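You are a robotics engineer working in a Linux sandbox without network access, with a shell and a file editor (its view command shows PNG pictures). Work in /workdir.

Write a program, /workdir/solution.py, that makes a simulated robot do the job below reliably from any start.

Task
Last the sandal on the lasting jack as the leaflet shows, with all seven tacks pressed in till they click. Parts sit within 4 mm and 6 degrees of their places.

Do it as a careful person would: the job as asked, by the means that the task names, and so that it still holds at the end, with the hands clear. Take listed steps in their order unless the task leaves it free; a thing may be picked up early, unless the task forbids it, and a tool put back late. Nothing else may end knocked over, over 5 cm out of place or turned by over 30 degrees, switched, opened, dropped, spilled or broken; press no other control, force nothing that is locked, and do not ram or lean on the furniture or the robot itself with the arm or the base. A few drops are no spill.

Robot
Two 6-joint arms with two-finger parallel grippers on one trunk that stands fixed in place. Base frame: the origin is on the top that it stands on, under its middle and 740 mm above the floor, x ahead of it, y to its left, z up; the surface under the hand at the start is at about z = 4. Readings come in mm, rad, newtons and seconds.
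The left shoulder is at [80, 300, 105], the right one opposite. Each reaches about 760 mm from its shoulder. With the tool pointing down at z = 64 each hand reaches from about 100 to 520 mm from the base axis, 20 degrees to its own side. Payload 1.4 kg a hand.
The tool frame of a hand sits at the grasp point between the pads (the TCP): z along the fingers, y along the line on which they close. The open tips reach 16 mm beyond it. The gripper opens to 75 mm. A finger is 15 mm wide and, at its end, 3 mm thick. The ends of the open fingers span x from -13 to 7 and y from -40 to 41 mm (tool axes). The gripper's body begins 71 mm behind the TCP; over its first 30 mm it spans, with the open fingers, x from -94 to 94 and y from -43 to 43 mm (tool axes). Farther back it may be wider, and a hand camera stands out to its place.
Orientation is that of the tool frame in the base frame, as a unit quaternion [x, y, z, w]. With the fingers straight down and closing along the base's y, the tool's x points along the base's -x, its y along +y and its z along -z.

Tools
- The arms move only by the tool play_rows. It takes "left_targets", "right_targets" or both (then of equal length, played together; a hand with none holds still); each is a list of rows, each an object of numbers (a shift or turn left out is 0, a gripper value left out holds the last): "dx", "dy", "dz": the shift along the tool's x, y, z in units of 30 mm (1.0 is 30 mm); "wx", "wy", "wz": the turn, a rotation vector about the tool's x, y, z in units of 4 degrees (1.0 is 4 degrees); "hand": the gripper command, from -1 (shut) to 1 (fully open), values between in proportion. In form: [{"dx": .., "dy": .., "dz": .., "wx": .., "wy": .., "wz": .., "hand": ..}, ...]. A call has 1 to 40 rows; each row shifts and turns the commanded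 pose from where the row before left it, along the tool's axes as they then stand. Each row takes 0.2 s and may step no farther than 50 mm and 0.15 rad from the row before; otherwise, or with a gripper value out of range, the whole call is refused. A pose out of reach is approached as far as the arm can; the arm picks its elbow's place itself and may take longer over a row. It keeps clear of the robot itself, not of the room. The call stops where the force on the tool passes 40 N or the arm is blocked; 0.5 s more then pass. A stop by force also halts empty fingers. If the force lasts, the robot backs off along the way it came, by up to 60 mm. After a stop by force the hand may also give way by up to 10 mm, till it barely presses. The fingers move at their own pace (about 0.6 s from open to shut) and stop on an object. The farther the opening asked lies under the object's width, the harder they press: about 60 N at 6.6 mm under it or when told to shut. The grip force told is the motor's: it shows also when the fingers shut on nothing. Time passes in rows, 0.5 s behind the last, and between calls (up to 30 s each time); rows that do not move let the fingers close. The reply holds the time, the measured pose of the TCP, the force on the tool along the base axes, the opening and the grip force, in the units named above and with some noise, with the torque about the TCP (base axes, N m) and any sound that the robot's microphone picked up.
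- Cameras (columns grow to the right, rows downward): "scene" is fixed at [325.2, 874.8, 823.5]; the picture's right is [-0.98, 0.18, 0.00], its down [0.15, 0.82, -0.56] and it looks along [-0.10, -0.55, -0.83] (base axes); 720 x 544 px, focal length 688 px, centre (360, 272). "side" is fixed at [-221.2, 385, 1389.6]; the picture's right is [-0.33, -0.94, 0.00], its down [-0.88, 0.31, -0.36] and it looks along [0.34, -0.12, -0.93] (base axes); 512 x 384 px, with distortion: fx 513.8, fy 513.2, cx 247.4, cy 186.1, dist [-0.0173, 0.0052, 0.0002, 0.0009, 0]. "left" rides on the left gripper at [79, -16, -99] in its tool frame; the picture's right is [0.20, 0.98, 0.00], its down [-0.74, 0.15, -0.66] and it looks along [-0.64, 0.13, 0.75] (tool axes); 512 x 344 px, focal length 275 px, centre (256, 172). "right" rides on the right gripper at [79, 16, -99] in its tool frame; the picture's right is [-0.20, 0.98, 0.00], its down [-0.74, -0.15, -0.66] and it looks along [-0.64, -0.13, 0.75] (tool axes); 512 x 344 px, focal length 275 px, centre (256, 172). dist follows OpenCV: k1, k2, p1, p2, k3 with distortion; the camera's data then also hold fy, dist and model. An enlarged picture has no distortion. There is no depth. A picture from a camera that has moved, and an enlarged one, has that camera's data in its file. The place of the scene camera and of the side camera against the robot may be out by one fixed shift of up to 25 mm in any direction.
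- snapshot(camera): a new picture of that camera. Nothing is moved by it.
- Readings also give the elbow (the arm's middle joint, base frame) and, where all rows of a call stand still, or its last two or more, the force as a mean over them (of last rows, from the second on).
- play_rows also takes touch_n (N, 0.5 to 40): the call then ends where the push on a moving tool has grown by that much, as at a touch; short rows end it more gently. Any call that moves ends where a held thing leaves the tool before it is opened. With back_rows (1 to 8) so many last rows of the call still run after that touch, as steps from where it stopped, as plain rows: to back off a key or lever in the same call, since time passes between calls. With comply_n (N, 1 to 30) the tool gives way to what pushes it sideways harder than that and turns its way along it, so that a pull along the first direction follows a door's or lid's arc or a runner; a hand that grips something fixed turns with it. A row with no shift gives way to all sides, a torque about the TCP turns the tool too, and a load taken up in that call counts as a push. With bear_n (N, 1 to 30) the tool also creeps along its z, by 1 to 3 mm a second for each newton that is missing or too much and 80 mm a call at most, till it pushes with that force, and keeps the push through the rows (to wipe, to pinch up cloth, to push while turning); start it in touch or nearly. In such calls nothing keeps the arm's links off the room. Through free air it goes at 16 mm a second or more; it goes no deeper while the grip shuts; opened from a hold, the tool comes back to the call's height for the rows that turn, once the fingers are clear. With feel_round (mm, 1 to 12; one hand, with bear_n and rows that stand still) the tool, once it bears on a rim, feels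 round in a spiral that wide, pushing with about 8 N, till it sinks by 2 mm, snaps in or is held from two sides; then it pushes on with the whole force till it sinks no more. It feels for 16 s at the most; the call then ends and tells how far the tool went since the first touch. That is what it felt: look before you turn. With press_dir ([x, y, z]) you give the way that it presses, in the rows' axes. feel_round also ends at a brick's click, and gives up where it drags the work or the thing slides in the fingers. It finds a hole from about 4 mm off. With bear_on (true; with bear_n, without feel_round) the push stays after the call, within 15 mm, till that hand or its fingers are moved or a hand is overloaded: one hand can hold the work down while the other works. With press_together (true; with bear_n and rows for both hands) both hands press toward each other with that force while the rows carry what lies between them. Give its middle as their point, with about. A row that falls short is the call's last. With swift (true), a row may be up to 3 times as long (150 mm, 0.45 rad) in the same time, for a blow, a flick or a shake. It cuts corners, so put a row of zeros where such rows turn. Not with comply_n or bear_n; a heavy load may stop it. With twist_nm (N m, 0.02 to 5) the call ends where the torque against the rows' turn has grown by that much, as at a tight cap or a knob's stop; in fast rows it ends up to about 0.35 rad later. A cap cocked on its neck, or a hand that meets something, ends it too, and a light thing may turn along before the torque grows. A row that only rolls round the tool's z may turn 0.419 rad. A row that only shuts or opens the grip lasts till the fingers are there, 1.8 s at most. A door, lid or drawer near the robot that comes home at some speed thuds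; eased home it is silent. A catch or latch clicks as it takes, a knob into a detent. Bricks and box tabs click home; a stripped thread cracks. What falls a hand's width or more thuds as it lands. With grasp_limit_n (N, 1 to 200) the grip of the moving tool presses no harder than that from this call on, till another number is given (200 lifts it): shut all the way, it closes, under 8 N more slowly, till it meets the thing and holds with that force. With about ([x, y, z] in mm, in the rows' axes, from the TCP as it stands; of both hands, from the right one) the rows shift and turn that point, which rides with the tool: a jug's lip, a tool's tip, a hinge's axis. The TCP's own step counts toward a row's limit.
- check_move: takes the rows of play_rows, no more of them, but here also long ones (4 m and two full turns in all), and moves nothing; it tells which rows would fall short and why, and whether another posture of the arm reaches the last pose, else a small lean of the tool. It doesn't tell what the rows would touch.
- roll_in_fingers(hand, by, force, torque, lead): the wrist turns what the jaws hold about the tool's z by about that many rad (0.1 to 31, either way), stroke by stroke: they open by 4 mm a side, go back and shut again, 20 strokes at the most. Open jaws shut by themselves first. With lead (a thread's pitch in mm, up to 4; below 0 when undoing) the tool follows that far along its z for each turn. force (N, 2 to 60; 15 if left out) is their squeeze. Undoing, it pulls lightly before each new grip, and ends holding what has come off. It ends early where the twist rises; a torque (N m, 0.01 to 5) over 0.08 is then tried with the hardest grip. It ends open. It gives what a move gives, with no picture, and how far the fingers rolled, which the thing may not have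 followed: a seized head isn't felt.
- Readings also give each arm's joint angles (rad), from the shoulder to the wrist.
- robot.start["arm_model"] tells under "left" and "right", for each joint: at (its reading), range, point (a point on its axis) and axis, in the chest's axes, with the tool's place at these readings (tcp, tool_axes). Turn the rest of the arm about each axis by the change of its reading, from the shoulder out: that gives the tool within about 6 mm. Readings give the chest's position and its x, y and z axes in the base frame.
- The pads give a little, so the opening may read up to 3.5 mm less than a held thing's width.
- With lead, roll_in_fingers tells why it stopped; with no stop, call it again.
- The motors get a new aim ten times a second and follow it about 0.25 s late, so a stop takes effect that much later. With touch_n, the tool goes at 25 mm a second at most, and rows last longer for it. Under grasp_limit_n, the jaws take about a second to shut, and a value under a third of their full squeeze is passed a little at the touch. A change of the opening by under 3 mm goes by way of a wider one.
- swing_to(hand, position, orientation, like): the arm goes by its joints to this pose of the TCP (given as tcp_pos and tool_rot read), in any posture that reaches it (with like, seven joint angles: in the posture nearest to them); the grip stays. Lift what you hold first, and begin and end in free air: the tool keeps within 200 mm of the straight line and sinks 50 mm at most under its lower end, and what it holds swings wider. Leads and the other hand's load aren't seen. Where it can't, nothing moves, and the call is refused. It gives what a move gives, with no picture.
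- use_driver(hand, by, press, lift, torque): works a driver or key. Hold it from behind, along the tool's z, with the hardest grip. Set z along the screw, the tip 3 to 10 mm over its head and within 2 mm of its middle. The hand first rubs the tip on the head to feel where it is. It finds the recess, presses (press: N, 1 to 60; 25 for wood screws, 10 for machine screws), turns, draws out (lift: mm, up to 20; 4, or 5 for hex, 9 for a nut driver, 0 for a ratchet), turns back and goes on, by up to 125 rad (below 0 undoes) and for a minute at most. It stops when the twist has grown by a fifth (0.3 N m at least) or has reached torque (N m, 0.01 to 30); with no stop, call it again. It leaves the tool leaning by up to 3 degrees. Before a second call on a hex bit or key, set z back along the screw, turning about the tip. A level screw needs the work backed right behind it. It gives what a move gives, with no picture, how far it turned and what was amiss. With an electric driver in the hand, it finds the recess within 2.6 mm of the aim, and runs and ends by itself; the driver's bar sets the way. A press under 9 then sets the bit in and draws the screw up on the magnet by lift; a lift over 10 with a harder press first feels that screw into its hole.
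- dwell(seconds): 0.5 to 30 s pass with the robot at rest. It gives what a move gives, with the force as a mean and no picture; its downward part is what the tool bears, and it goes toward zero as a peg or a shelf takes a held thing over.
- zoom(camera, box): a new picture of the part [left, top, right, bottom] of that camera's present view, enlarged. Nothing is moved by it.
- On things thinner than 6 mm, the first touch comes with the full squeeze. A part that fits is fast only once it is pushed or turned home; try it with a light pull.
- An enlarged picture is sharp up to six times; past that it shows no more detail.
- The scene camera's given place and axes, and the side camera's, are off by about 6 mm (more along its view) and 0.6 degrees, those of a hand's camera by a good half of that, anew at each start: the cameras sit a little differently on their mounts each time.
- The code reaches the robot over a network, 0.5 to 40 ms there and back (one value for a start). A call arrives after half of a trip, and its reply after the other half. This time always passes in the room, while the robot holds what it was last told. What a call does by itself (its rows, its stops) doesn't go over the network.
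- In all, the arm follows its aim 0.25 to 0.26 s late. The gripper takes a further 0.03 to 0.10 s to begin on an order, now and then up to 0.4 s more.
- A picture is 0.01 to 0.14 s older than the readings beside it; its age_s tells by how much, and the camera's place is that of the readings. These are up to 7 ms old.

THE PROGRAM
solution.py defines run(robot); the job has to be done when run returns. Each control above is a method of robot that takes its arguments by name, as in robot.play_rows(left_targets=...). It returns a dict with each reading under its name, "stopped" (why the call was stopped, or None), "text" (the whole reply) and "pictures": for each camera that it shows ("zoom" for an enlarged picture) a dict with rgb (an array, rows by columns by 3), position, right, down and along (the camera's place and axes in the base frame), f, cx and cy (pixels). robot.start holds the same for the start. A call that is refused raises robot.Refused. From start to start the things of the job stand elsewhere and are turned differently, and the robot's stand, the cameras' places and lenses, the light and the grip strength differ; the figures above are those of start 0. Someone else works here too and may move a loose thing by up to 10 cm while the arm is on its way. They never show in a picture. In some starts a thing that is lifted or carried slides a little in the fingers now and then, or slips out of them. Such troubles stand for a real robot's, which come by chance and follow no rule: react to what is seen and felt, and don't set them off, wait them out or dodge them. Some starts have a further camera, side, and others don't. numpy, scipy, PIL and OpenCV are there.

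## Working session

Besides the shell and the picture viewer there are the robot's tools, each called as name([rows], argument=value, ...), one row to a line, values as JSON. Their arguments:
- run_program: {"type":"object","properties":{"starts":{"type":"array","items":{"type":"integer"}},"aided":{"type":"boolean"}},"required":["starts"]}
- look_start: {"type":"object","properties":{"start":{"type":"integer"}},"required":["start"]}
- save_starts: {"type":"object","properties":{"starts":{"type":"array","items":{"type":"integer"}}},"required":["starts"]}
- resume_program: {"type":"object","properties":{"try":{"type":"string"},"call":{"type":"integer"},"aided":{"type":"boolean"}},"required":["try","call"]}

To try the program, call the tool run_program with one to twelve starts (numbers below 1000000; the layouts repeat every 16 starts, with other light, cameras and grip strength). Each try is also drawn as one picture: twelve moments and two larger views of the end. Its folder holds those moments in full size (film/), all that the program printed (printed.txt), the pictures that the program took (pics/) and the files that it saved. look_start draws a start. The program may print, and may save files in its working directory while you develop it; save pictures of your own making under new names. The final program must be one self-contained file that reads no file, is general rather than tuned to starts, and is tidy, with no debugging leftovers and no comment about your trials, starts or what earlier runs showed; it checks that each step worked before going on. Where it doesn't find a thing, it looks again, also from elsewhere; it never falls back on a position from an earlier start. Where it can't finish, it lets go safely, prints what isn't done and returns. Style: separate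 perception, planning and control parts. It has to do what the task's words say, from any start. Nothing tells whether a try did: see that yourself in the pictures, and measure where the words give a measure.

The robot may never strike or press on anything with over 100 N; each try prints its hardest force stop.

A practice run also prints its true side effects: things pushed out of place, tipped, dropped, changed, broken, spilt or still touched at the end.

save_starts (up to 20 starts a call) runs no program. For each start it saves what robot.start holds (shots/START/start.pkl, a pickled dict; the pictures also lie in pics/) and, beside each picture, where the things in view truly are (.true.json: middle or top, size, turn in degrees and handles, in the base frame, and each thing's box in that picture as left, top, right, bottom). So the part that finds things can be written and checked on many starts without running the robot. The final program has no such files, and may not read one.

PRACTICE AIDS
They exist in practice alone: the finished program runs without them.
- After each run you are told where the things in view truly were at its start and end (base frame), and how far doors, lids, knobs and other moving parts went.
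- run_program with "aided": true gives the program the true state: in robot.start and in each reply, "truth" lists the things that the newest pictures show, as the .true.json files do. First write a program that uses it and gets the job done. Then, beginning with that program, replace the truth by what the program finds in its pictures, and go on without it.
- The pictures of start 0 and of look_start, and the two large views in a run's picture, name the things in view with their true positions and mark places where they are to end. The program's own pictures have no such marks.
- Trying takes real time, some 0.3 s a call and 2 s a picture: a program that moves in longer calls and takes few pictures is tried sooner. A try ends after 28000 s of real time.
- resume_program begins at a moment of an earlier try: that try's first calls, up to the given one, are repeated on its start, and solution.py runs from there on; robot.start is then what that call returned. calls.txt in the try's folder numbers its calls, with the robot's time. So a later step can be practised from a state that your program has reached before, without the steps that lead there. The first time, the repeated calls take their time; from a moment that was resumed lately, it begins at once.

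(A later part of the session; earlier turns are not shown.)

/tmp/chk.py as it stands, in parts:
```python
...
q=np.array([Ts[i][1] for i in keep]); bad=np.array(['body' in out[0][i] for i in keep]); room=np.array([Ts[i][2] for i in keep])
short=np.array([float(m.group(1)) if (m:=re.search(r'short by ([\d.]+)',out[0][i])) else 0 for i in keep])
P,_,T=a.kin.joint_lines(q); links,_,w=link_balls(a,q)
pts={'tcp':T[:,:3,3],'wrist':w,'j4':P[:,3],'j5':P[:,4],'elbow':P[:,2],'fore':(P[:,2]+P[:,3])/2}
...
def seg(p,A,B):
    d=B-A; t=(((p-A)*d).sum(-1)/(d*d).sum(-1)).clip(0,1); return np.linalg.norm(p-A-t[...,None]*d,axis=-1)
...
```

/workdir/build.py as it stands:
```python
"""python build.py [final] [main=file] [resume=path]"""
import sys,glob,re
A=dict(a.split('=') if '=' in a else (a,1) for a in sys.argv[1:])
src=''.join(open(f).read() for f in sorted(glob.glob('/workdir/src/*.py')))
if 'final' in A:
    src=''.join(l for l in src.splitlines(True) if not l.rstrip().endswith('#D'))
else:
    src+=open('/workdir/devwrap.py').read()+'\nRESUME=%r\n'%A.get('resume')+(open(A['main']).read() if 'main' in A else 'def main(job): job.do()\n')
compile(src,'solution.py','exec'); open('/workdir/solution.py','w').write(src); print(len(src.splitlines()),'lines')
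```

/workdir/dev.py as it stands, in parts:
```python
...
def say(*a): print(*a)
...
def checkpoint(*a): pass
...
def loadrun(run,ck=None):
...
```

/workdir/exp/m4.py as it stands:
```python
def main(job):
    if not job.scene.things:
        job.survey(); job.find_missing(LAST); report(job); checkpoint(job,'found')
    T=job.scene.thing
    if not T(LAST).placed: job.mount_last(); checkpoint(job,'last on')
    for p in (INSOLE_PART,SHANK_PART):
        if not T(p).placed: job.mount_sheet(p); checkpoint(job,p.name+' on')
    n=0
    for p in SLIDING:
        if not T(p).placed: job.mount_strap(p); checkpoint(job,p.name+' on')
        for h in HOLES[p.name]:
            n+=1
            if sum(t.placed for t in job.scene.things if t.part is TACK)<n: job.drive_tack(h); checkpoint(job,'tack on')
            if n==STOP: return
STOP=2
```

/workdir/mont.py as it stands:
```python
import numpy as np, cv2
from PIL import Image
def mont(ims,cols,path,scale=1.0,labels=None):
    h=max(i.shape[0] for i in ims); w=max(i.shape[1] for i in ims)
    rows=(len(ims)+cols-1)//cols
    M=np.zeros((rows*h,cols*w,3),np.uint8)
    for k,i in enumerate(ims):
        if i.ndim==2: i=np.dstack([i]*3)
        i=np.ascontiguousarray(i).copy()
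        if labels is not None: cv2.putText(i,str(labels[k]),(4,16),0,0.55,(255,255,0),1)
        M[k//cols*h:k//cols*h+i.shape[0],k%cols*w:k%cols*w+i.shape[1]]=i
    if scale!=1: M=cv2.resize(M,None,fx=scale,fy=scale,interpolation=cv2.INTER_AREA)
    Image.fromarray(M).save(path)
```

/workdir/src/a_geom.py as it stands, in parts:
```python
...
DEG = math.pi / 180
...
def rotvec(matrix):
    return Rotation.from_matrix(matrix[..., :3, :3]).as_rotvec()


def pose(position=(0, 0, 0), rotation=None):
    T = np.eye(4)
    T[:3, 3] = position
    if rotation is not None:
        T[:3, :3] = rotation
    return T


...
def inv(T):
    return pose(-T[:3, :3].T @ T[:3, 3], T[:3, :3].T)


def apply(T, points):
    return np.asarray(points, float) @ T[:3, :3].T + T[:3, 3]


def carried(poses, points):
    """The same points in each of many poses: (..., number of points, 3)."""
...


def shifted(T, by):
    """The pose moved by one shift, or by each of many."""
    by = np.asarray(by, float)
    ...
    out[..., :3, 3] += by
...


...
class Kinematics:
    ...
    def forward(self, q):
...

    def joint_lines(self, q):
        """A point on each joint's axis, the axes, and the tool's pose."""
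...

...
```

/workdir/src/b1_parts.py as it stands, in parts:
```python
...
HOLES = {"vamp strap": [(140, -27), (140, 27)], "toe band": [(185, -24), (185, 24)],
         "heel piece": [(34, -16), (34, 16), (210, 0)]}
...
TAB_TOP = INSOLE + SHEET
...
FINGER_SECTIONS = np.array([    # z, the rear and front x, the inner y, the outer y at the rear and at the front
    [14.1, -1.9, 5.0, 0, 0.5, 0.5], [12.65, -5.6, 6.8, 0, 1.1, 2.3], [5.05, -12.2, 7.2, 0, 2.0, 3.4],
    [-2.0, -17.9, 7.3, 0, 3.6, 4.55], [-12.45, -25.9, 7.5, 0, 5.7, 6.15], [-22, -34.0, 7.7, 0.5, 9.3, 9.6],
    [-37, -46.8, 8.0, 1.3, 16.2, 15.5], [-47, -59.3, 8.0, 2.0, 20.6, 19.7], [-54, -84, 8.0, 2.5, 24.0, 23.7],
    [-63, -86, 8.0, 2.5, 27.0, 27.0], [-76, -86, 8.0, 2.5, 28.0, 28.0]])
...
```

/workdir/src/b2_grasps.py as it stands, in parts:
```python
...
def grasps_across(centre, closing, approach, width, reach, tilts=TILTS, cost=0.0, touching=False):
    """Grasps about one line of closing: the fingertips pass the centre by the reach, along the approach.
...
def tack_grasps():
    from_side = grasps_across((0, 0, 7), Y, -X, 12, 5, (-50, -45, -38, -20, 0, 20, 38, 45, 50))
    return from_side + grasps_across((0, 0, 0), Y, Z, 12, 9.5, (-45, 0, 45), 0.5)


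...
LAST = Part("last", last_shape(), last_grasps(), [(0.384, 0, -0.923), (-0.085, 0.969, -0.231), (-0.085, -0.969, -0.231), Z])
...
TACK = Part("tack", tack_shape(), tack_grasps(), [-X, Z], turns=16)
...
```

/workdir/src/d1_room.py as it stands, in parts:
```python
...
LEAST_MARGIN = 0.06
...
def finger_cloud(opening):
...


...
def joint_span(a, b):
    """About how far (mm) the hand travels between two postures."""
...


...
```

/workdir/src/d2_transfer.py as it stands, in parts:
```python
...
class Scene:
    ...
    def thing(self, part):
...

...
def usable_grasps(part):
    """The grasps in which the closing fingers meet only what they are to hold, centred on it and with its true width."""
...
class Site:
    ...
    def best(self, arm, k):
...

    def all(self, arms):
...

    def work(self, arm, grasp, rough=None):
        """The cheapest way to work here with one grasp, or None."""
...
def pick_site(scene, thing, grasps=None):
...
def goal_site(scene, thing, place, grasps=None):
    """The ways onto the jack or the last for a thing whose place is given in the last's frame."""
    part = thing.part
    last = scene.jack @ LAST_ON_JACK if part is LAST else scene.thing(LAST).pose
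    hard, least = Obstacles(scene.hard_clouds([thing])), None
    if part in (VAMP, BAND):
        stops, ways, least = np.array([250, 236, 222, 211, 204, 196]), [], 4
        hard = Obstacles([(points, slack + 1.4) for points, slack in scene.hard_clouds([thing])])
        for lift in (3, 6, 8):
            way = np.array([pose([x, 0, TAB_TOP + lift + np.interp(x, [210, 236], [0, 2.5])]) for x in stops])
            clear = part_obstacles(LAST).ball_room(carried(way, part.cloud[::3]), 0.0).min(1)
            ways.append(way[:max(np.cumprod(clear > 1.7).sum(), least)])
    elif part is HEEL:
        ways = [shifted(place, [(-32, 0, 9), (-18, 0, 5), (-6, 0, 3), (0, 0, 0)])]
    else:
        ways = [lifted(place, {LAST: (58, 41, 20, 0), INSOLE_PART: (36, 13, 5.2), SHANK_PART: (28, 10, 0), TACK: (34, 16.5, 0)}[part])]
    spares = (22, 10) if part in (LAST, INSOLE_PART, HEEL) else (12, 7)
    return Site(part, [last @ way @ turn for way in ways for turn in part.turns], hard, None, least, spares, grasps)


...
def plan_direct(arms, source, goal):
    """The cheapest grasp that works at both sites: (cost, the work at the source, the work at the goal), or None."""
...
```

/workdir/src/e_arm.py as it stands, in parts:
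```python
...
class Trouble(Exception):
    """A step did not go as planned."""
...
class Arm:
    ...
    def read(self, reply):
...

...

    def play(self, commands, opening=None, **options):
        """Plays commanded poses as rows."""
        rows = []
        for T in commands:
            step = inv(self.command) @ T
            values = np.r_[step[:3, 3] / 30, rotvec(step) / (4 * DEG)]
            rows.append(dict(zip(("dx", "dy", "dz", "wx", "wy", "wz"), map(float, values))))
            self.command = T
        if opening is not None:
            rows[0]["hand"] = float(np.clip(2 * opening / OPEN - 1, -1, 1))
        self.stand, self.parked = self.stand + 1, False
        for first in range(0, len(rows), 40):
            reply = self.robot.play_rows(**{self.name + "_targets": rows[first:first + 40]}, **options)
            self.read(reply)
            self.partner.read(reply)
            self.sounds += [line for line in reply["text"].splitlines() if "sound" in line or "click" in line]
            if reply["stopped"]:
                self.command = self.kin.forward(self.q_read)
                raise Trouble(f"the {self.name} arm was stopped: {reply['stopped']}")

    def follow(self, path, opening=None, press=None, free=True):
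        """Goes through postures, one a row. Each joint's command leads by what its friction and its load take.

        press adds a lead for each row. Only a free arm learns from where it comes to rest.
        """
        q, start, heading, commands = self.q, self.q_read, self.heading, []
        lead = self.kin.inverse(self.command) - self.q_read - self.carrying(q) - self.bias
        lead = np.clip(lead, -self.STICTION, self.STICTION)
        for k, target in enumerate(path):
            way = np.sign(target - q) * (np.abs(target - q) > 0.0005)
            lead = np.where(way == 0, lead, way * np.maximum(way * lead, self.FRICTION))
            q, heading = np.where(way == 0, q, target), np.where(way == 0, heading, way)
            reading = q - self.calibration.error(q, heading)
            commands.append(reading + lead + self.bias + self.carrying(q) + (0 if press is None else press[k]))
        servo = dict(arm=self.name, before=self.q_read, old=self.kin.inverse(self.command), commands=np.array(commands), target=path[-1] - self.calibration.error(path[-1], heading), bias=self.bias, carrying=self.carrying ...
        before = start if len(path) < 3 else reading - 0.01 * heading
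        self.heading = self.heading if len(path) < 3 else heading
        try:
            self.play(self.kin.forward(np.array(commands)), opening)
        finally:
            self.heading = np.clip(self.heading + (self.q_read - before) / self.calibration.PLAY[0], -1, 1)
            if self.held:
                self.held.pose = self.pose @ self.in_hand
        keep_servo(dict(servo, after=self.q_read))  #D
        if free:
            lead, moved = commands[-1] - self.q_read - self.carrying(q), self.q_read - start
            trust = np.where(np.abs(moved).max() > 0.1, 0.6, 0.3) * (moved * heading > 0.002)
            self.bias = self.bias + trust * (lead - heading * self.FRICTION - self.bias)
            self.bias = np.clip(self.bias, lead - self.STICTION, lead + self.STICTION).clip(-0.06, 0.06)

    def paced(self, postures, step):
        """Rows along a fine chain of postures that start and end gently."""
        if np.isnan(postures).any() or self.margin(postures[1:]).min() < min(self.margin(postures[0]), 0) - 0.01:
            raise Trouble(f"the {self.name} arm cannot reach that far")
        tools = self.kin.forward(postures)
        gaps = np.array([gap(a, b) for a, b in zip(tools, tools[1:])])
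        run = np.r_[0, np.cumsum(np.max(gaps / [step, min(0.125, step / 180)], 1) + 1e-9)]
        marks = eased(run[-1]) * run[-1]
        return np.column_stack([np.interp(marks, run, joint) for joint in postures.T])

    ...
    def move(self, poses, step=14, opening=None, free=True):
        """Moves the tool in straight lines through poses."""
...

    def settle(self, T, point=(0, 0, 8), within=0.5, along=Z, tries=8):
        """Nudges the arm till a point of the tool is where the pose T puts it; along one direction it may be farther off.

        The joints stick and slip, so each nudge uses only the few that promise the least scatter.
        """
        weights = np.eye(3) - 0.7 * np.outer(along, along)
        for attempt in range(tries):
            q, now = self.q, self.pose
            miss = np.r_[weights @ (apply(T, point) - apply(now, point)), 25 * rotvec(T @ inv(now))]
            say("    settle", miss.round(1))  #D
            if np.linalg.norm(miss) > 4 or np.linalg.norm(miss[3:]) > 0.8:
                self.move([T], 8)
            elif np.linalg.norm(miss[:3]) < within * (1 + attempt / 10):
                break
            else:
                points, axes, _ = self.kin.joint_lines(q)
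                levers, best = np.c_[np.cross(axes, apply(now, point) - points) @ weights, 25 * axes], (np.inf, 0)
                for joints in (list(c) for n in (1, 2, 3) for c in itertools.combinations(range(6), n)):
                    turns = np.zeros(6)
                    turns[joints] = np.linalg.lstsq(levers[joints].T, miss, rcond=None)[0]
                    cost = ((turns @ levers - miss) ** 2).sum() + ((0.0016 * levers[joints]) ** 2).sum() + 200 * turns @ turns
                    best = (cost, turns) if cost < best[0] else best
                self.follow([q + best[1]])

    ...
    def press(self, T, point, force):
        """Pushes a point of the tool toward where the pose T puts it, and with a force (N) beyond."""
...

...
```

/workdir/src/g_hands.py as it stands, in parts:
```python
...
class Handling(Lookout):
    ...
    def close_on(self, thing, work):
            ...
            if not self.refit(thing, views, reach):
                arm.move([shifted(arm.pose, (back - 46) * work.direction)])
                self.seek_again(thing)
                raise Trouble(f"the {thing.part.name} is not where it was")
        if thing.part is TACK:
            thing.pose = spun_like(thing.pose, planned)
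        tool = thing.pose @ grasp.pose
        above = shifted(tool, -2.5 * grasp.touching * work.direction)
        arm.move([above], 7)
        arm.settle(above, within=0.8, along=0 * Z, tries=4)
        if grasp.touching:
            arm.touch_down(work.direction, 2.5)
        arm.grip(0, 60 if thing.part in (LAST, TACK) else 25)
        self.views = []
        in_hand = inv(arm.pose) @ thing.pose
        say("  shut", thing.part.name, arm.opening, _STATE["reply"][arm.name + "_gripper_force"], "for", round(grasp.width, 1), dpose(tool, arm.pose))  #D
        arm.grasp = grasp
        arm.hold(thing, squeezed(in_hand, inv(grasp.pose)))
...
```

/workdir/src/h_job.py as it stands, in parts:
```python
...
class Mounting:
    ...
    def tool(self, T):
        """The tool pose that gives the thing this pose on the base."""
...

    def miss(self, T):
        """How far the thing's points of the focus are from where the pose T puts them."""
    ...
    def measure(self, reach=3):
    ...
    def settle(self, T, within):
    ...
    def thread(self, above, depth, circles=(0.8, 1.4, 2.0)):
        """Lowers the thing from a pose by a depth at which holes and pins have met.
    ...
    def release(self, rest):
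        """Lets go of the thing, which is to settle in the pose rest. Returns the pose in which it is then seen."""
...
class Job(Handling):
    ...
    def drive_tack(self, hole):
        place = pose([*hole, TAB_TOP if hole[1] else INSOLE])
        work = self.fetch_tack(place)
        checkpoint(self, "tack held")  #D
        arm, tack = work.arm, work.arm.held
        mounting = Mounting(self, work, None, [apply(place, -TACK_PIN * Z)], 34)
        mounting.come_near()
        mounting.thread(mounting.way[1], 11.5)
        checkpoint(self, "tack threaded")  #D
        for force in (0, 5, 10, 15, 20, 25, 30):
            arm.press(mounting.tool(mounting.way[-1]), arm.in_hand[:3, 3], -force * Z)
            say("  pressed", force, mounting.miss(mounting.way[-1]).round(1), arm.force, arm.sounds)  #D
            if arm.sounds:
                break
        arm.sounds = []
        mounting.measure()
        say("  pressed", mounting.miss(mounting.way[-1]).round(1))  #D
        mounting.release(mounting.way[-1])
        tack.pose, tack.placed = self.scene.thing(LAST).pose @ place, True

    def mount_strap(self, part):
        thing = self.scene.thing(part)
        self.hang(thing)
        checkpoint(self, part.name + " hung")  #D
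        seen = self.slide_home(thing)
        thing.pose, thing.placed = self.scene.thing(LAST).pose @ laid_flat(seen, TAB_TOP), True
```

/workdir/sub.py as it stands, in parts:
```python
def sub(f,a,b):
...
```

```bash
cd /workdir; python - <<'E'
exec(open('/tmp/chk.py').read())
from scipy.optimize import minimize
H=['tcp','fing','body','rear','cam','motor','back','wrist','j5','j4','fore']
for n,p in dict(front=(80,0,-85),tipl=(0,20,10),tipr=(0,-20,10),rear2=(-60,0,-45),rl=(-80,40,-80),rr=(-80,-40,-80)).items(): pts[n]=carried(T,np.array([p],float))[:,0]; H.append(n)
PP=np.stack([pts[n] for n in H],1)
def D(x):
    A=lambda *v: np.array(v,float)
    O=[seg(PP,b*[1,1,0],b*[1,1,0]+[0,0,105.]),seg(PP,P[:,1,None],P[:,2,None]),np.linalg.norm(PP[...,:2],axis=2),seg(PP,A(x[0],0,x[1]),A(x[2],300,x[3])),seg(PP,A(59,x[4],0),A(59,600-x[4],0))]
    return np.stack(O,2)
def M(x):
    d=D(x[:5]*20)-20*x[5:5+len(H),None]-20*x[5+len(H):]
    d[:,H.index('fore'),1]=500
    return d
def loss(x):
    d=M(x).reshape(len(q),-1); m=d.min(1); m=m-4*np.log(np.exp(-(d-m[:,None])/4).sum(1))
    return np.logaddexp(0,np.where(bad,m,-m)/4).clip(0,8).sum()+0.05*((x-x0)**2).sum()
for init in ([0,105,80,105,220],[40,0,40,0,220],[0,60,60,60,220]):
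    x0=np.r_[init,[15,25,45,20,20,40,35,35,35,35,30,10,5,5,15,10,10],[55,45,40,35,10]]/20.
    r=minimize(loss,x0,method='L-BFGS-B',options=dict(maxiter=40)); x=r.x; d=M(x); m=d.reshape(len(q),-1).min(1)
    print(round(r.fun),(x[:5]*20).round(),dict(zip(H,(20*x[5:5+len(H)]).round().tolist())),(20*x[5+len(H):]).round())
    print('  missed',(bad&(m>0)).sum(),'missed@10',(bad&(m>10)).sum(),'false',(~bad&(m<0)).sum(),'false@10',(~bad&(m<10)).sum(),collections.Counter((H[k//5],int(k%5)) for k in d.reshape(len(q),-1).argmin(1)[bad&(m<5)]).most_common(14))
for i in np.flatnonzero(bad&(m>12))[:25]: print(round(m[i]),short[i],pts['tcp'][i].round(),w[i].round(),q[i].round(1))
E
```

```text
208 [-16.  94.  69.  95. 232.] {'tcp': -2.0, 'fing': 5.0, 'body': 47.0, 'rear': 7.0, 'cam': -17.0, 'motor': 32.0, 'back': 2.0, 'wrist': 31.0, 'j5': 35.0, 'j4': 34.0, 'fore': 30.0, 'front': 16.0, 'tipl': 9.0, 'tipr': 13.0, 'rear2': 35.0, 'rl': 8.0, 'rr': 20.0} [ 57.  27.  15. -56.  59.]
  missed 42 missed@10 12 false 34 false@10 98 [(('tipl', 4), 31), (('body', 0), 30), (('tipr', 4), 30), (('tipl', 0), 14), (('front', 0), 11), (('tipr', 0), 11), (('rear2', 4), 10), (('rr', 0), 9), (('front', 4), 8), (('front', 1), 4), (('body', 4), 3), (('rr', 4), 3), (('rl', 0), 3), (('rear2', 0), 2)]
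213 [ 15. -34.  62.  63. 234.] {'tcp': 4.0, 'fing': 12.0, 'body': 52.0, 'rear': 12.0, 'cam': -20.0, 'motor': 23.0, 'back': 15.0, 'wrist': 24.0, 'j5': 35.0, 'j4': 34.0, 'fore': 30.0, 'front': 22.0, 'tipl': 15.0, 'tipr': 18.0, 'rear2': 45.0, 'rl': -9.0, 'rr': 24.0} [51. 21. 10. -4. 54.]
  missed 41 missed@10 14 false 33 false@10 102 [(('tipl', 4), 31), (('body', 0), 31), (('tipr', 4), 29), (('tipl', 0), 14), (('front', 0), 12), (('rear2', 4), 12), (('tipr', 0), 10), (('rr', 0), 8), (('front', 4), 7), (('rear2', 0), 7), (('front', 1), 3), (('body', 4), 1), (('rear2', 3), 1), (('rr', 4), 1)]
207 [-36.  55.  51.  70. 234.] {'tcp': -3.0, 'fing': 24.0, 'body': 49.0, 'rear': 12.0, 'cam': -16.0, 'motor': 34.0, 'back': 2.0, 'wrist': 30.0, 'j5': 34.0, 'j4': 33.0, 'fore': 30.0, 'front': 18.0, 'tipl': 11.0, 'tipr': 15.0, 'rear2': 33.0, 'rl': 10.0, 'rr': 22.0} [ 55.  25.  15. -19.  58.]
  missed 42 missed@10 12 false 35 false@10 102 [(('tipl', 4), 33), (('body', 0), 31), (('tipr', 4), 30), (('tipl', 0), 13), (('front', 0), 11), (('tipr', 0), 11), (('rr', 0), 9), (('front', 4), 9), (('rear2', 4), 7), (('front', 1), 4), (('rr', 4), 3), (('rl', 0), 3), (('body', 4), 2), (('rr', 3), 1)]
28 8.0 [175. 141.  29.] [ 90. 123. 177.] [ 1.4 -0.4  2.6  0.6  2.  -0.2]
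19 65.0 [231. 356.  58.] [194. 311. 219.] [-0.1 -0.7  2.6  0.8  1.7 -0.4]
21 17.0 [ 52. -11.  31.] [190. -37. 129.] [1.2 0.6 1.7 1.3 1.  1.1]
17 84.0 [241. 339.  40.] [184. 310. 200.] [-0.1 -0.8  2.7  0.6  1.6 -0.4]
20 24.0 [173. 175.  63.] [ 50. 124. 172.] [ 1.6 -0.2  2.5  1.   2.3 -0.2]
21 15.0 [61. 31. 46.] [172.  13. 175.] [1.2 0.3 2.  1.1 1.1 0.7]
23 69.0 [216. 317.  20.] [208. 304. 191.] [-0.  -0.5  2.6  0.8  1.5 -0.6]
17 92.0 [236. 317.  21.] [171. 333. 180.] [-0.3 -0.8  2.8  0.6  1.2 -0.9]
27 4.0 [71. 35. 48.] [110. 100. 202.] [ 1.3 -0.4  2.5  0.4  1.2  0. ]
15 26.0 [235. 204.  81.] [165. 241. 234.] [ 0.5 -0.9  2.6  0.7  1.5 -0.2]
15 20.0 [77. 99. 93.] [131. 169. 240.] [ 1.1 -0.7  2.5  0.8  1.  -0.2]
```

```bash
cd /workdir; python - <<'E'
exec(open('/tmp/chk.py').read())
from scipy.optimize import minimize
G={'tip':[(0,s*20,10) for s in(1,-1)],'rear2':[(-50,s*35,-45) for s in (1,-1)],'front':[(85,s*34,-86) for s in(1,0,-1)],'mid':[(x,s*34,-86) for s in(1,-1) for x in (-40,0,40)],'rear':[(-85,s*34,-86) for s in(1,0,-1)],'motor':[(-44,0,-130),(-44,0,-170)],'back':[(0,0,-130)]}
idx=np.concatenate([[k]*len(v) for k,v in enumerate(G.values())]); L=np.array(sum(G.values(),[]),float)
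PP=carried(T,L); A=lambda *v: np.array(v,float)
def boxd(p,lo,hi): return np.linalg.norm(np.maximum(np.maximum(lo-p,p-hi),0),axis=-1)
O=np.stack([seg(PP,b*[1,1,0],b*[1,1,0]+[0,0,105.]),seg(PP,P[:,1,None],P[:,2,None]),np.linalg.norm(PP-P[:,1,None],axis=2),np.linalg.norm(PP[...,:2],axis=2),seg(PP,A(0,0,0),A(0,0,90)),boxd(PP,A(21,198,0),A(97,402,4)),seg(PP,A(59,232,0),A(59,368,0))],2)
names=['col','upper','shoulder','trunk','trunkfoot','plate','platecap']
def M(x): return O-20*x[:len(G)][idx,None]-20*x[len(G):]
def loss(x):
    d=M(x).reshape(len(q),-1); m=d.min(1); m=m-2*np.log(np.exp(-(d-m[:,None])/2).sum(1))
    return np.logaddexp(0,np.where(bad,m,-m)/3).clip(0,8).sum()+0.05*((x-x0)**2).sum()
x0=np.r_[[8,10,10,10,10,30,20],[55,45,50,30,55,20,55]]/20.
r=minimize(loss,x0,method='L-BFGS-B',options=dict(maxiter=80)); x=r.x; d=M(x); m=d.reshape(len(q),-1).min(1)
print(round(r.fun),dict(zip(G,(20*x[:len(G)]).round().tolist())),dict(zip(names,(20*x[len(G):]).round().tolist())))
for t in (0,5,10,15,20): print(t,'missed',(bad&(m>t)).sum(),'false',(~bad&(m<t)).sum())
print(collections.Counter((list(G)[idx[k//7]],names[k%7]) for k in d.reshape(len(q),-1).argmin(1)[bad&(m<5)]).most_common(14))
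for i in np.flatnonzero(bad&(m>8))[:25]: print(round(m[i]),short[i],pts['tcp'][i].round(),w[i].round(),q[i].round(1))
E
```

```text
292 {'tip': 6.0, 'rear2': 15.0, 'front': -9.0, 'mid': -7.0, 'rear': 7.0, 'motor': 29.0, 'back': -5.0} {'col': 36.0, 'upper': 37.0, 'shoulder': 52.0, 'trunk': 5.0, 'trunkfoot': 40.0, 'plate': 12.0, 'platecap': 66.0}
0 missed 53 false 48
5 missed 30 false 79
10 missed 17 false 117
15 missed 6 false 170
20 missed 3 false 237
[(('tip', 'platecap'), 80), (('rear2', 'shoulder'), 25), (('rear2', 'platecap'), 11), (('mid', 'shoulder'), 9), (('tip', 'shoulder'), 9), (('front', 'shoulder'), 8), (('front', 'upper'), 6), (('front', 'platecap'), 6), (('rear', 'shoulder'), 4), (('tip', 'trunkfoot'), 3), (('mid', 'platecap'), 1), (('motor', 'shoulder'), 1)]
26 8.0 [175. 141.  29.] [ 90. 123. 177.] [ 1.4 -0.4  2.6  0.6  2.  -0.2]
12 16.0 [249. 263.  86.] [177. 258. 242.] [ 0.3 -0.8  2.6  0.7  1.8  0.2]
14 39.0 [83. 44. 24.] [ 87. 136. 169.] [ 1.4 -0.5  2.8  0.1  1.5  0.1]
18 8.0 [194. 118.  65.] [114. 189. 201.] [ 1.1 -0.9  2.8  0.4  1.9  0.2]
13 15.0 [239. 328.  98.] [218. 203. 214.] [ 0.5 -0.3  2.4  1.1  2.4  0.4]
13 43.0 [ 87. 107.  32.] [133. 154. 191.] [ 1.1 -0.5  2.6  0.6  1.1 -0.3]
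22 84.0 [241. 339.  40.] [184. 310. 200.] [-0.1 -0.8  2.7  0.6  1.6 -0.4]
9 24.0 [173. 175.  63.] [ 50. 124. 172.] [ 1.6 -0.2  2.5  1.   2.3 -0.2]
18 8.0 [178. 377.  72.] [227. 366. 237.] [-0.4 -0.3  2.3  1.1  1.8  0. ]
13 69.0 [216. 317.  20.] [208. 304. 191.] [-0.  -0.5  2.6  0.8  1.5 -0.6]
9 4.0 [149. 249. 101.] [ 84. 217. 257.] [ 1.3 -0.8  2.4  1.4  1.8 -0.6]
11 16.0 [106. 204.  82.] [ 85. 238. 250.] [ 1.1 -1.   2.5  1.3  1.8  1.2]
12 13.0 [181. 314.  82.] [126. 264. 237.] [ 0.5 -1.   2.6  1.2  1.8 -0.7]
12 92.0 [236. 317.  21.] [171. 333. 180.] [-0.3 -0.8  2.8  0.6  1.2 -0.9]
10 4.0 [71. 35. 48.] [110. 100. 202.] [ 1.3 -0.4  2.5  0.4  1.2  0. ]
16 26.0 [235. 204.  81.] [165. 241. 234.] [ 0.5 -0.9  2.6  0.7  1.5 -0.2]
14 8.0 [182. 340.  59.] [253. 294. 209.] [ 0.  -0.2  2.3  1.2  1.9  0.2]
21 20.0 [77. 99. 93.] [131. 169. 240.] [ 1.1 -0.7  2.5  0.8  1.  -0.2]
11 90.0 [204. 378.  40.] [180. 460. 190.] [-0.9 -0.2  2.4  1.   1.1 -0.4]
```

```bash
cd /workdir; cat sub.py; python - <<'E'
from sub import sub
sub('b1_','''FINGER_SECTIONS = np.array([    # z, the rear and front x, the inner y, the outer y at the rear and at the front
    [14.1,''','''FINGER_LOOK = np.array([        # z, the rear and front x, the inner y, the outer y at the rear and at the front
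    [14.1,''')
sub('b1_','''FINGER_CORNERS = np.array([(x, y, z) for z, rear, front, inner, _, outer in FINGER_SECTIONS
                           for x in (rear, front) for y in (inner, outer)])
FINGERTIP, OPEN = 14.1, 75.0''','''FINGER_SECTIONS = np.array([    # the room that a finger takes: z, the rear and front x, the inner and outer y
    [16, -7, 6, 0, 2.2], [13.5, -9, 7.3, 0, 2.8], [5, -14.5, 7.4, 0, 3.6], [-2, -20, 7.4, 0, 4.6], [-12.5, -28, 7.5, 0, 6.2],
    [-22, -36, 7.7, 0.5, 9.6], [-37, -49, 8, 1.3, 16], [-45, -61, 8, 2, 20], [-52, -90, 8, 2.5, 24], [-63, -93, 8, 2.5, 27],
    [-76, -93, 8, 2.5, 28]])
FINGER_CORNERS = np.array([(x, y, z) for z, rear, front, inner, outer in FINGER_SECTIONS
                           for x in (rear, front) for y in (inner, outer)])
FINGERTIP, OPEN = 16.0, 75.0''')
sub('b1_','at_rear, at_front in FINGER_SECTIONS]','at_rear, at_front in FINGER_LOOK]')
sub('d1_','for k in (1, 2, 3, 5))','for k in (1, 2, 3, 4))')
sub('d1_','0.025 * np.maximum(FINGERTIP - z, 0)','0.015 * np.maximum(FINGERTIP - z, 0)')
sub('d1_','0.025 * (FINGERTIP - FINGER_CORNERS[:, 2])','0.015 * (FINGERTIP - FINGER_CORNERS[:, 2])')
sub('d1_','(-62, 0, -56, 40)]','(-64, 0, -56, 42)]')
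sub('d1_','''    return [(apply(tool, finger_cloud(2 * round(opening / 2))), 3.0),''','''    return [(apply(tool, finger_cloud(2 * round(opening / 2))), 4.5),''')
sub('d1_','''def link_balls(arm, q):''','''GUARDED_BALLS = np.array([(0, -20, 10, 11), (0, 20, 10, 11), (-60, 0, -45, 35), (0, 0, -85, 47), (80, 0, -85, 16),
                          (-80, -40, -80, 16), (-80, 40, -80, 16), (-44, 0, -130, 32)], float)


def guarded_room(kin, q):
    """About how far (mm) a hand is from where the robot holds it off the arm's own foot and upper arm."""
    def off_rod(a, b):
        share = np.clip(((balls - a) * (b - a)).sum(-1) / ((b - a) ** 2).sum(-1), 0, 1)
        return np.linalg.norm(balls - a - share[..., None] * (b - a), axis=-1)

    joints, _, tools = kin.joint_lines(q)
    balls, foot = carried(tools, GUARDED_BALLS[:, :3]), kin.base * [1, 1, 0]
    rooms = [off_rod(foot, foot + 105 * Z) - 57, off_rod(foot - 68 * Y, foot + 68 * Y) - 59,
             off_rod(joints[..., 1:2, :], joints[..., 2:3, :]) - 27]
    return (np.min(rooms, 0) - GUARDED_BALLS[:, 3]).min(-1)


def link_balls(arm, q):''')
sub('e_','''        return self.kin.margin(q - self.calibration.values[:6])
''','''        """How far (rad) postures are from the joints' ends, and from those that the robot does not allow."""
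        margin = np.array(self.kin.margin(q - self.calibration.values[:6]))
        folded = (margin > 0) & ((q[..., 2] > 2.0) | (np.abs(q[..., 0]) > 1.5))
        if folded.any():
            room = guarded_room(self.kin, q[folded]) - 60 * np.maximum(q[folded][:, 2] - 2.45, 0)
            margin[folded] = np.minimum(margin[folded], LEAST_MARGIN + (room + 12) / 160)
        for barred in self.barred:
            margin = np.minimum(margin, joint_span(q, barred) / 200 - 0.1)
        return margin
''')
sub('e_','''        self.lens, self.mounts, self.sounds = robot.start["pictures"][name], [], []''','''        self.lens, self.mounts, self.sounds, self.barred = robot.start["pictures"][name], [], [], []''')
E
grep -n "def margin" -A8 src/a_geom.py; grep -n "def joint_lines" -A16 src/a_geom.py; grep -n "def carried" -A4 src/a_geom.py; python - <<'E'
from dev import *
for g in usable_grasps(TACK)[::2]:
    c=apply(g.pose,FINGER_CORNERS[:20]*[1,0,1]); print(g.pose[:3,2].round(2),g.pose[:3,0].round(2),'lowest z',c[:,2].min().round(1),'x',c[:,0].min().round(1),g.pose[:3,3].round(1),round(g.cost,2))
for g in usable_grasps(TACK)[1::2]:
    c=apply(g.pose,FINGER_CORNERS[:20]*[1,0,1]); print(g.pose[:3,2].round(2),g.pose[:3,0].round(2),'lowest z',c[:,2].min().round(1),'x',c[:,0].min().round(1),g.pose[:3,3].round(1),round(g.cost,2))
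E
```

```text
def sub(f,a,b):
    f='/workdir/'+f if '/' in f or f.endswith('.py') else __import__('glob').glob('/workdir/src/'+f+'*.py')[0]
    s=open(f).read(); assert s.count(a)==1,(f,a,s.count(a)); open(f,'w').write(s.replace(a,b))
181:    def margin(self, q):
182-        """How far (rad) the nearest joint is from its end; negative beyond it or out of reach."""
183-        room = np.minimum(q - self.low, self.high - q).min(-1)
184-        return np.where(np.isnan(room), -9.0, room)
147:    def joint_lines(self, q):
148-        """A point on each joint's axis, the axes, and the tool's pose."""
149-        F = self.frames(q)
150-        points = np.einsum("...jab,jb->...ja", F[..., :3, :3], self.points) + F[..., :3, 3]
151-        axes = np.einsum("...jab,jb->...ja", F[..., :3, :3], self.axes)
152-        return points, axes, F[..., 5, :, :] @ self.tool
153-
154-    def inverse(self, T):
155-        """Elbow-up joint angles for tool poses (..., 4, 4); NaN where out of reach."""
156-        T = inv(self.level) @ T
157-        R = T[..., :3, :3]
158-        wrist = R @ self.wrist_in_tool + T[..., :3, 3]
159-        flat = wrist - self.base
160-        yaw = np.arctan2(flat @ np.cross(Z, self.ahead), flat @ self.ahead)
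161-        basis = np.column_stack([self.ahead, np.cross(Z, self.ahead), Z])
162-        rest = np.swapaxes(axis_rotations(Z, yaw), -1, -2) @ R @ self.tool[:3, :3].T
163-        along = rest @ self.tool[:3, 2] @ basis
56:def carried(poses, points):
57-    """The same points in each of many poses: (..., number of points, 3)."""
58-    return points @ np.swapaxes(poses[..., :3, :3], -1, -2) + poses[..., None, :3, 3]
59-
60-
[-0.64  0.   -0.77] [-0.77  0.    0.64] lowest z -2.4 x -5.0 [ 9.9  0.  14.3] 0.51
[-0.71  0.   -0.71] [-0.71  0.    0.71] lowest z -2.5 x -5.0 [10.6  0.  13.7] 0.41
[-0.79  0.   -0.62] [-0.62  0.    0.79] lowest z -2.6 x -5.0 [11.3  0.  12.8] 0.3
[-0.94  0.   -0.34] [-0.34  0.    0.94] lowest z -12.1 x -5.0 [12.1  0.  10. ] 0.09
[-1.  0.  0.] [0. 0. 1.] lowest z -21.5 x -5.0 [11.   0.   6.5] 0.01
[-0.94  0.    0.34] [0.34 0.   0.94] lowest z -27.5 x -5.0 [12.4  0.   3.1] 0.09
[-0.79  0.    0.62] [0.62 0.   0.79] lowest z -29.3 x -5.0 [11.9  0.   0.4] 0.3
[-0.71  0.    0.71] [0.71 0.   0.71] lowest z -29.1 x -5.0 [11.3  0.  -0.4] 0.41
[-0.64  0.    0.77] [0.77 0.   0.64] lowest z -28.6 x -5.0 [10.6  0.  -1. ] 0.51
[-0.71  0.    0.71] [0.71 0.   0.71] lowest z -34.7 x -9.5 [ 6.7  0.  -6.1] 0.91
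[0. 0. 1.] [1. 0. 0.] lowest z -19.0 x -28.5 [-0.5  0.  -6.5] 0.51
[0.71 0.   0.71] [ 0.71  0.   -0.71] lowest z -20.9 x -36.1 [-7.4  0.  -6.8] 0.91
[-0.64  0.   -0.77] [ 0.77  0.   -0.64] lowest z -1.1 x -5.0 [10.6  0.  15. ] 0.51
[-0.71  0.   -0.71] [ 0.71  0.   -0.71] lowest z -1.1 x -5.0 [11.3  0.  14.4] 0.41
[-0.79  0.   -0.62] [ 0.62  0.   -0.79] lowest z -1.0 x -5.0 [11.9  0.  13.6] 0.3
[-0.94  0.   -0.34] [ 0.34  0.   -0.94] lowest z -0.6 x -5.0 [12.4  0.  10.9] 0.09
[-1.  0.  0.] [ 0.  0. -1.] lowest z 0.0 x -5.0 [11.   0.   7.5] 0.01
[-0.94  0.    0.34] [-0.34  0.   -0.94] lowest z -7.3 x -5.0 [12.1  0.   4. ] 0.09
[-0.79  0.    0.62] [-0.62  0.   -0.79] lowest z -12.4 x -5.0 [11.3  0.   1.2] 0.3
[-0.71  0.    0.71] [-0.71  0.   -0.71] lowest z -13.9 x -5.0 [10.6  0.   0.3] 0.41
[-0.64  0.    0.77] [-0.77  0.   -0.64] lowest z -14.7 x -5.0 [ 9.9  0.  -0.3] 0.51
[-0.71  0.    0.71] [-0.71  0.   -0.71] lowest z -20.9 x -8.1 [ 7.4  0.  -6.8] 0.91
[0. 0. 1.] [-1.  0.  0.] lowest z -19.0 x -7.0 [ 0.5  0.  -6.5] 0.51
[0.71 0.   0.71] [-0.71  0.    0.71] lowest z -34.7 x -20.9 [-6.7  0.  -6.1] 0.91
```

```bash
cd /workdir; python - <<'E'
from sub import sub
sub('b2_','grasps_across((0, 0, 7), Y, -X, 12, 5, (-50, -45, -38, -20, 0, 20, 38, 45, 50))','grasps_across((0, 0, 8), Y, -X, 12, 4.2, (-50, -42, -34, -20, 0, 20, 34, 42, 50))')
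sub('d2_','TACK: (34, 16.5, 0)}','TACK: (34, 16.5, 5)}')
sub('e_','''    def settle(self, T, point=(0, 0, 8), within=0.5, along=Z, tries=8):''','''    def settle(self, T, point=(0, 0, 8), within=0.5, along=Z, tries=8, free=True):''')
sub('e_','''                self.move([T], 8)
            elif''','''                self.move([T], 8, free=free)
            elif''')
sub('e_','self.follow([q + best[1]])','self.follow([q + best[1]], free=free)')
sub('g_','''        arm.move([above], 7)
        arm.settle(above, within=0.8, along=0 * Z, tries=4)''','''        arm.move([above], 7, free=False)
        arm.settle(above, within=0.8, along=0.7 * work.direction, tries=4, free=False)''')
sub('e_','''        for first in range(0, len(rows), 40):
''','''        for first in range(0, len(rows), 40):
''')
sub('e_','''        before = start if len(path) < 3 else''','''        self.check(np.array(commands))
        before = start if len(path) < 3 else''')
sub('e_','''    def paced(self, postures, step):''','''    def check(self, postures):
        """Asks the robot about a way that leads close to the arm's own foot, and bars the postures that it refuses."""
        rooms = guarded_room(self.kin, postures)
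        if rooms.min() < 40:
            some = postures[::-1][::len(postures) // 40 + 1][::-1]
            if "fall short" in self.robot.check_move(**{self.name + "_targets": self.rows(self.kin.forward(some))})["text"]:
                self.barred.append(postures[rooms.argmin()] + self.q - self.q_read)
                raise Trouble(f"the {self.name} arm may not go so near the robot")

    def paced(self, postures, step):''')
sub('e_','''    def play(self, commands, opening=None, **options):
        """Plays commanded poses as rows."""
        rows = []
        for T in commands:
            step = inv(self.command) @ T
            values = np.r_[step[:3, 3] / 30, rotvec(step) / (4 * DEG)]
            rows.append(dict(zip(("dx", "dy", "dz", "wx", "wy", "wz"), map(float, values))))
            self.command = T
''','''    def rows(self, commands):
        steps = [inv(a) @ b for a, b in zip([self.command, *commands], commands)]
        values = [np.r_[step[:3, 3] / 30, rotvec(step) / (4 * DEG)].tolist() for step in steps]
        return [dict(zip(("dx", "dy", "dz", "wx", "wy", "wz"), row)) for row in values]

    def play(self, commands, opening=None, **options):
        """Plays commanded poses as rows."""
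        rows, self.command = self.rows(commands), commands[-1]
''')
s=open('src/h_job.py').read()
i=s.index("        mounting.thread(mounting.way[1], 11.5)"); j=s.index("    def mount_strap")
s=s[:i]+'''        mounting.thread(mounting.way[1], 11.5)
        checkpoint(self, "tack threaded")  #D
        seat = shifted(mounting.way[-1], -5 * Z)
        for force in (0, 4, 8, 12, 16, 20, 25):
            arm.press(mounting.tool(seat), arm.in_hand[:3, 3], -force * Z)
            say("  pressed", force, mounting.miss(seat).round(1), arm.force, arm.sounds)  #D
            if arm.sounds:
                break
        arm.sounds = []
        mounting.measure()
        say("  pressed", mounting.miss(seat).round(1))  #D
        mounting.release(seat)
        tack.pose, tack.placed = self.scene.thing(LAST).pose @ place, True

'''+s[j:]
open('src/h_job.py','w').write(s)
E
python - <<'E'
from dev import *
job=loadrun('027_start2','0200'); job=job[0] if isinstance(job,tuple) else job
for a in job.arms: a.barred=[]
for hole in HOLES['vamp strap']:
    place=pose([*hole,TAB_TOP]); tacks=[t for t in job.scene.things if t.part is TACK]
    t0=time.time(); goal=goal_site(job.scene,tacks[0],place)
    print(hole,[p and (round(float(p[0]),1),p[1].arm.name[0]) for p in [plan_direct(job.arms,pick_site(job.scene,t),goal) for t in tacks]],time.time()-t0)
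    print([(w.arm.name[0],(w.grasp.pose[2,[2,0]]).round(1).tolist(),round(float(w.cost),1)) for w in goal.all(job.arms)])
E
python build.py main=exp/m4.py resume=/workdir/runs/027_start2/ck/0200.pkl
```

```text
(140, -27) [(0.4, 'r'), None, None, (0.2, 'l'), (0.6, 'l'), None, None] 0.9543967247009277
[('l', [0.0, -1.0], 0.0), ('r', [-0.3, -0.9], 0.0), ('l', [-0.3, -0.9], 0.1), ('l', [-0.6, -0.8], 0.1), ('r', [-0.6, -0.8], 0.1), ('r', [-0.7, -0.7], 0.0), ('l', [-0.7, -0.7], 0.1), ('r', [-0.8, -0.6], 0.0), ('r', [0.0, -1.0], 0.6), ('l', [-0.8, -0.6], 0.1), ('r', [-0.7, 0.7], 0.4), ('l', [-0.8, 0.6], 0.5), ('r', [-0.8, 0.6], 0.5)]
(140, 27) [(0.4, 'r'), None, None, (0.4, 'l'), (0.7, 'l'), None, None] 0.24242401123046875
[('r', [-0.3, -0.9], 0.0), ('l', [-0.3, -0.9], 0.1), ('l', [-0.6, -0.8], 0.0), ('r', [-0.6, -0.8], 0.1), ('r', [0.0, -1.0], 0.4), ('l', [-0.7, -0.7], 0.1), ('r', [-0.7, -0.7], 0.1), ('l', [-0.8, -0.6], 0.1), ('r', [-0.8, -0.6], 0.1), ('l', [-0.7, 0.7], 0.4), ('l', [0.0, -1.0], 1.0), ('l', [-0.8, 0.6], 0.5), ('r', [-0.7, 0.7], 0.7), ('r', [-0.8, 0.6], 0.7), ('r', [-0.6, 0.8], 1.4)]
2874 lines
```

resume_program(try="027_start2", call=200)

```text
start 2: the program ran to its end; ended at 496 s after 139 calls; force stops 0; side effects: jack tack7 is still touched; picture: runs/034_start2/film.png
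truly, at the start (base frame, mm): flat-soled last middle [423.0, 127.0, 56.0], turned -90.0 degrees; punched insole middle [413.0, -143.0, 15.0], turned -90.0 degrees; short shank middle [499.0, -163.0, 1.0], turned -156.0 degrees; pink vamp strap middle [367.0, 88.0, 17.0], turned 22.0 degrees; glitter toe band middle [125.0, -108.0, 16.0], turned 66.0 degrees; gold heel piece middle [145.0, 32.0, 14.0], turned -105.0 degrees; lasting tack middle [346.0, -87.0, 6.0], turned 18.0 degrees; lasting tack middle [210.0, -99.0, 6.0], turned 26.0 degrees; lasting tack middle [181.0, 302.0, 6.0], turned -167.0 degrees; lasting tack middle [510.0, 169.0, 6.0], turned -107.0 degrees; lasting tack middle [518.0, -29.0, 6.0], turned 117.0 degrees; lasting tack middle [189.0, 106.0, 6.0], turned 90.0 degrees; lasting tack middle [332.0, 315.0, 6.0], turned -172.0 degrees; jewel stud middle [438.0, -394.0, 22.0], turned 0.0 degrees; bent shank middle [258.0, -372.0, 35.0], turned 0.0 degrees; tall silver strap middle [470.0, -462.0, 34.0], turned 0.0 degrees
truly, at the end (base frame, mm): flat-soled last middle [277.0, -28.0, 103.0], turned -90.0 degrees; punched insole middle [277.0, -29.0, 137.0], turned -90.0 degrees; short shank middle [277.0, -2.0, 140.0], turned -90.0 degrees; pink vamp strap middle [276.0, -56.0, 114.0], turned -90.0 degrees; glitter toe band middle [125.0, -108.0, 16.0], turned 66.0 degrees; gold heel piece middle [145.0, 32.0, 14.0], turned -105.0 degrees; lasting tack middle [210.0, -99.0, 6.0], turned 26.0 degrees; lasting tack middle [181.0, 302.0, 6.0], turned -167.0 degrees; lasting tack middle [510.0, 169.0, 6.0], turned -107.0 degrees; lasting tack middle [518.0, -29.0, 6.0], turned 117.0 degrees; lasting tack middle [189.0, 106.0, 6.0], turned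 90.0 degrees; lasting tack middle [250.0, -55.0, 147.0], turned 9.0 degrees; bent shank middle [258.0, -372.0, 35.0], turned 0.0 degrees; lasting leaflet middle [649.0, 14.0, 133.0], turned -90.0 degrees; jewel stud middle [438.0, -394.0, 22.0], turned 0.0 degrees; left footbed middle [311.0, -454.0, 33.0], turned 0.0 degrees
 last):
  File "solution.py", line 2851, in run
    main(job)
    ~~~~^^^^^
  File "solution.py", line 2872, in main
    if sum(t.placed for t in job.scene.things if t.part is TACK)<n: job.drive_tack(h); checkpoint(job,'tack on')
                                                                    ~~~~~~~~~~~~~~^^^
  File "solution.py", line 2768, in drive_tack
    mounting.thread(mounting.way[1], 11.5)
    ~~~~~~~~~~~~~~~^^^^^^^^^^^^^^^^^^^^^^^
  File "solution.py", line 2659, in thread
    raise Trouble(f"the {self.thing.part.name} does not go on")
<run_path>.Trouble: the tack does not go on
```

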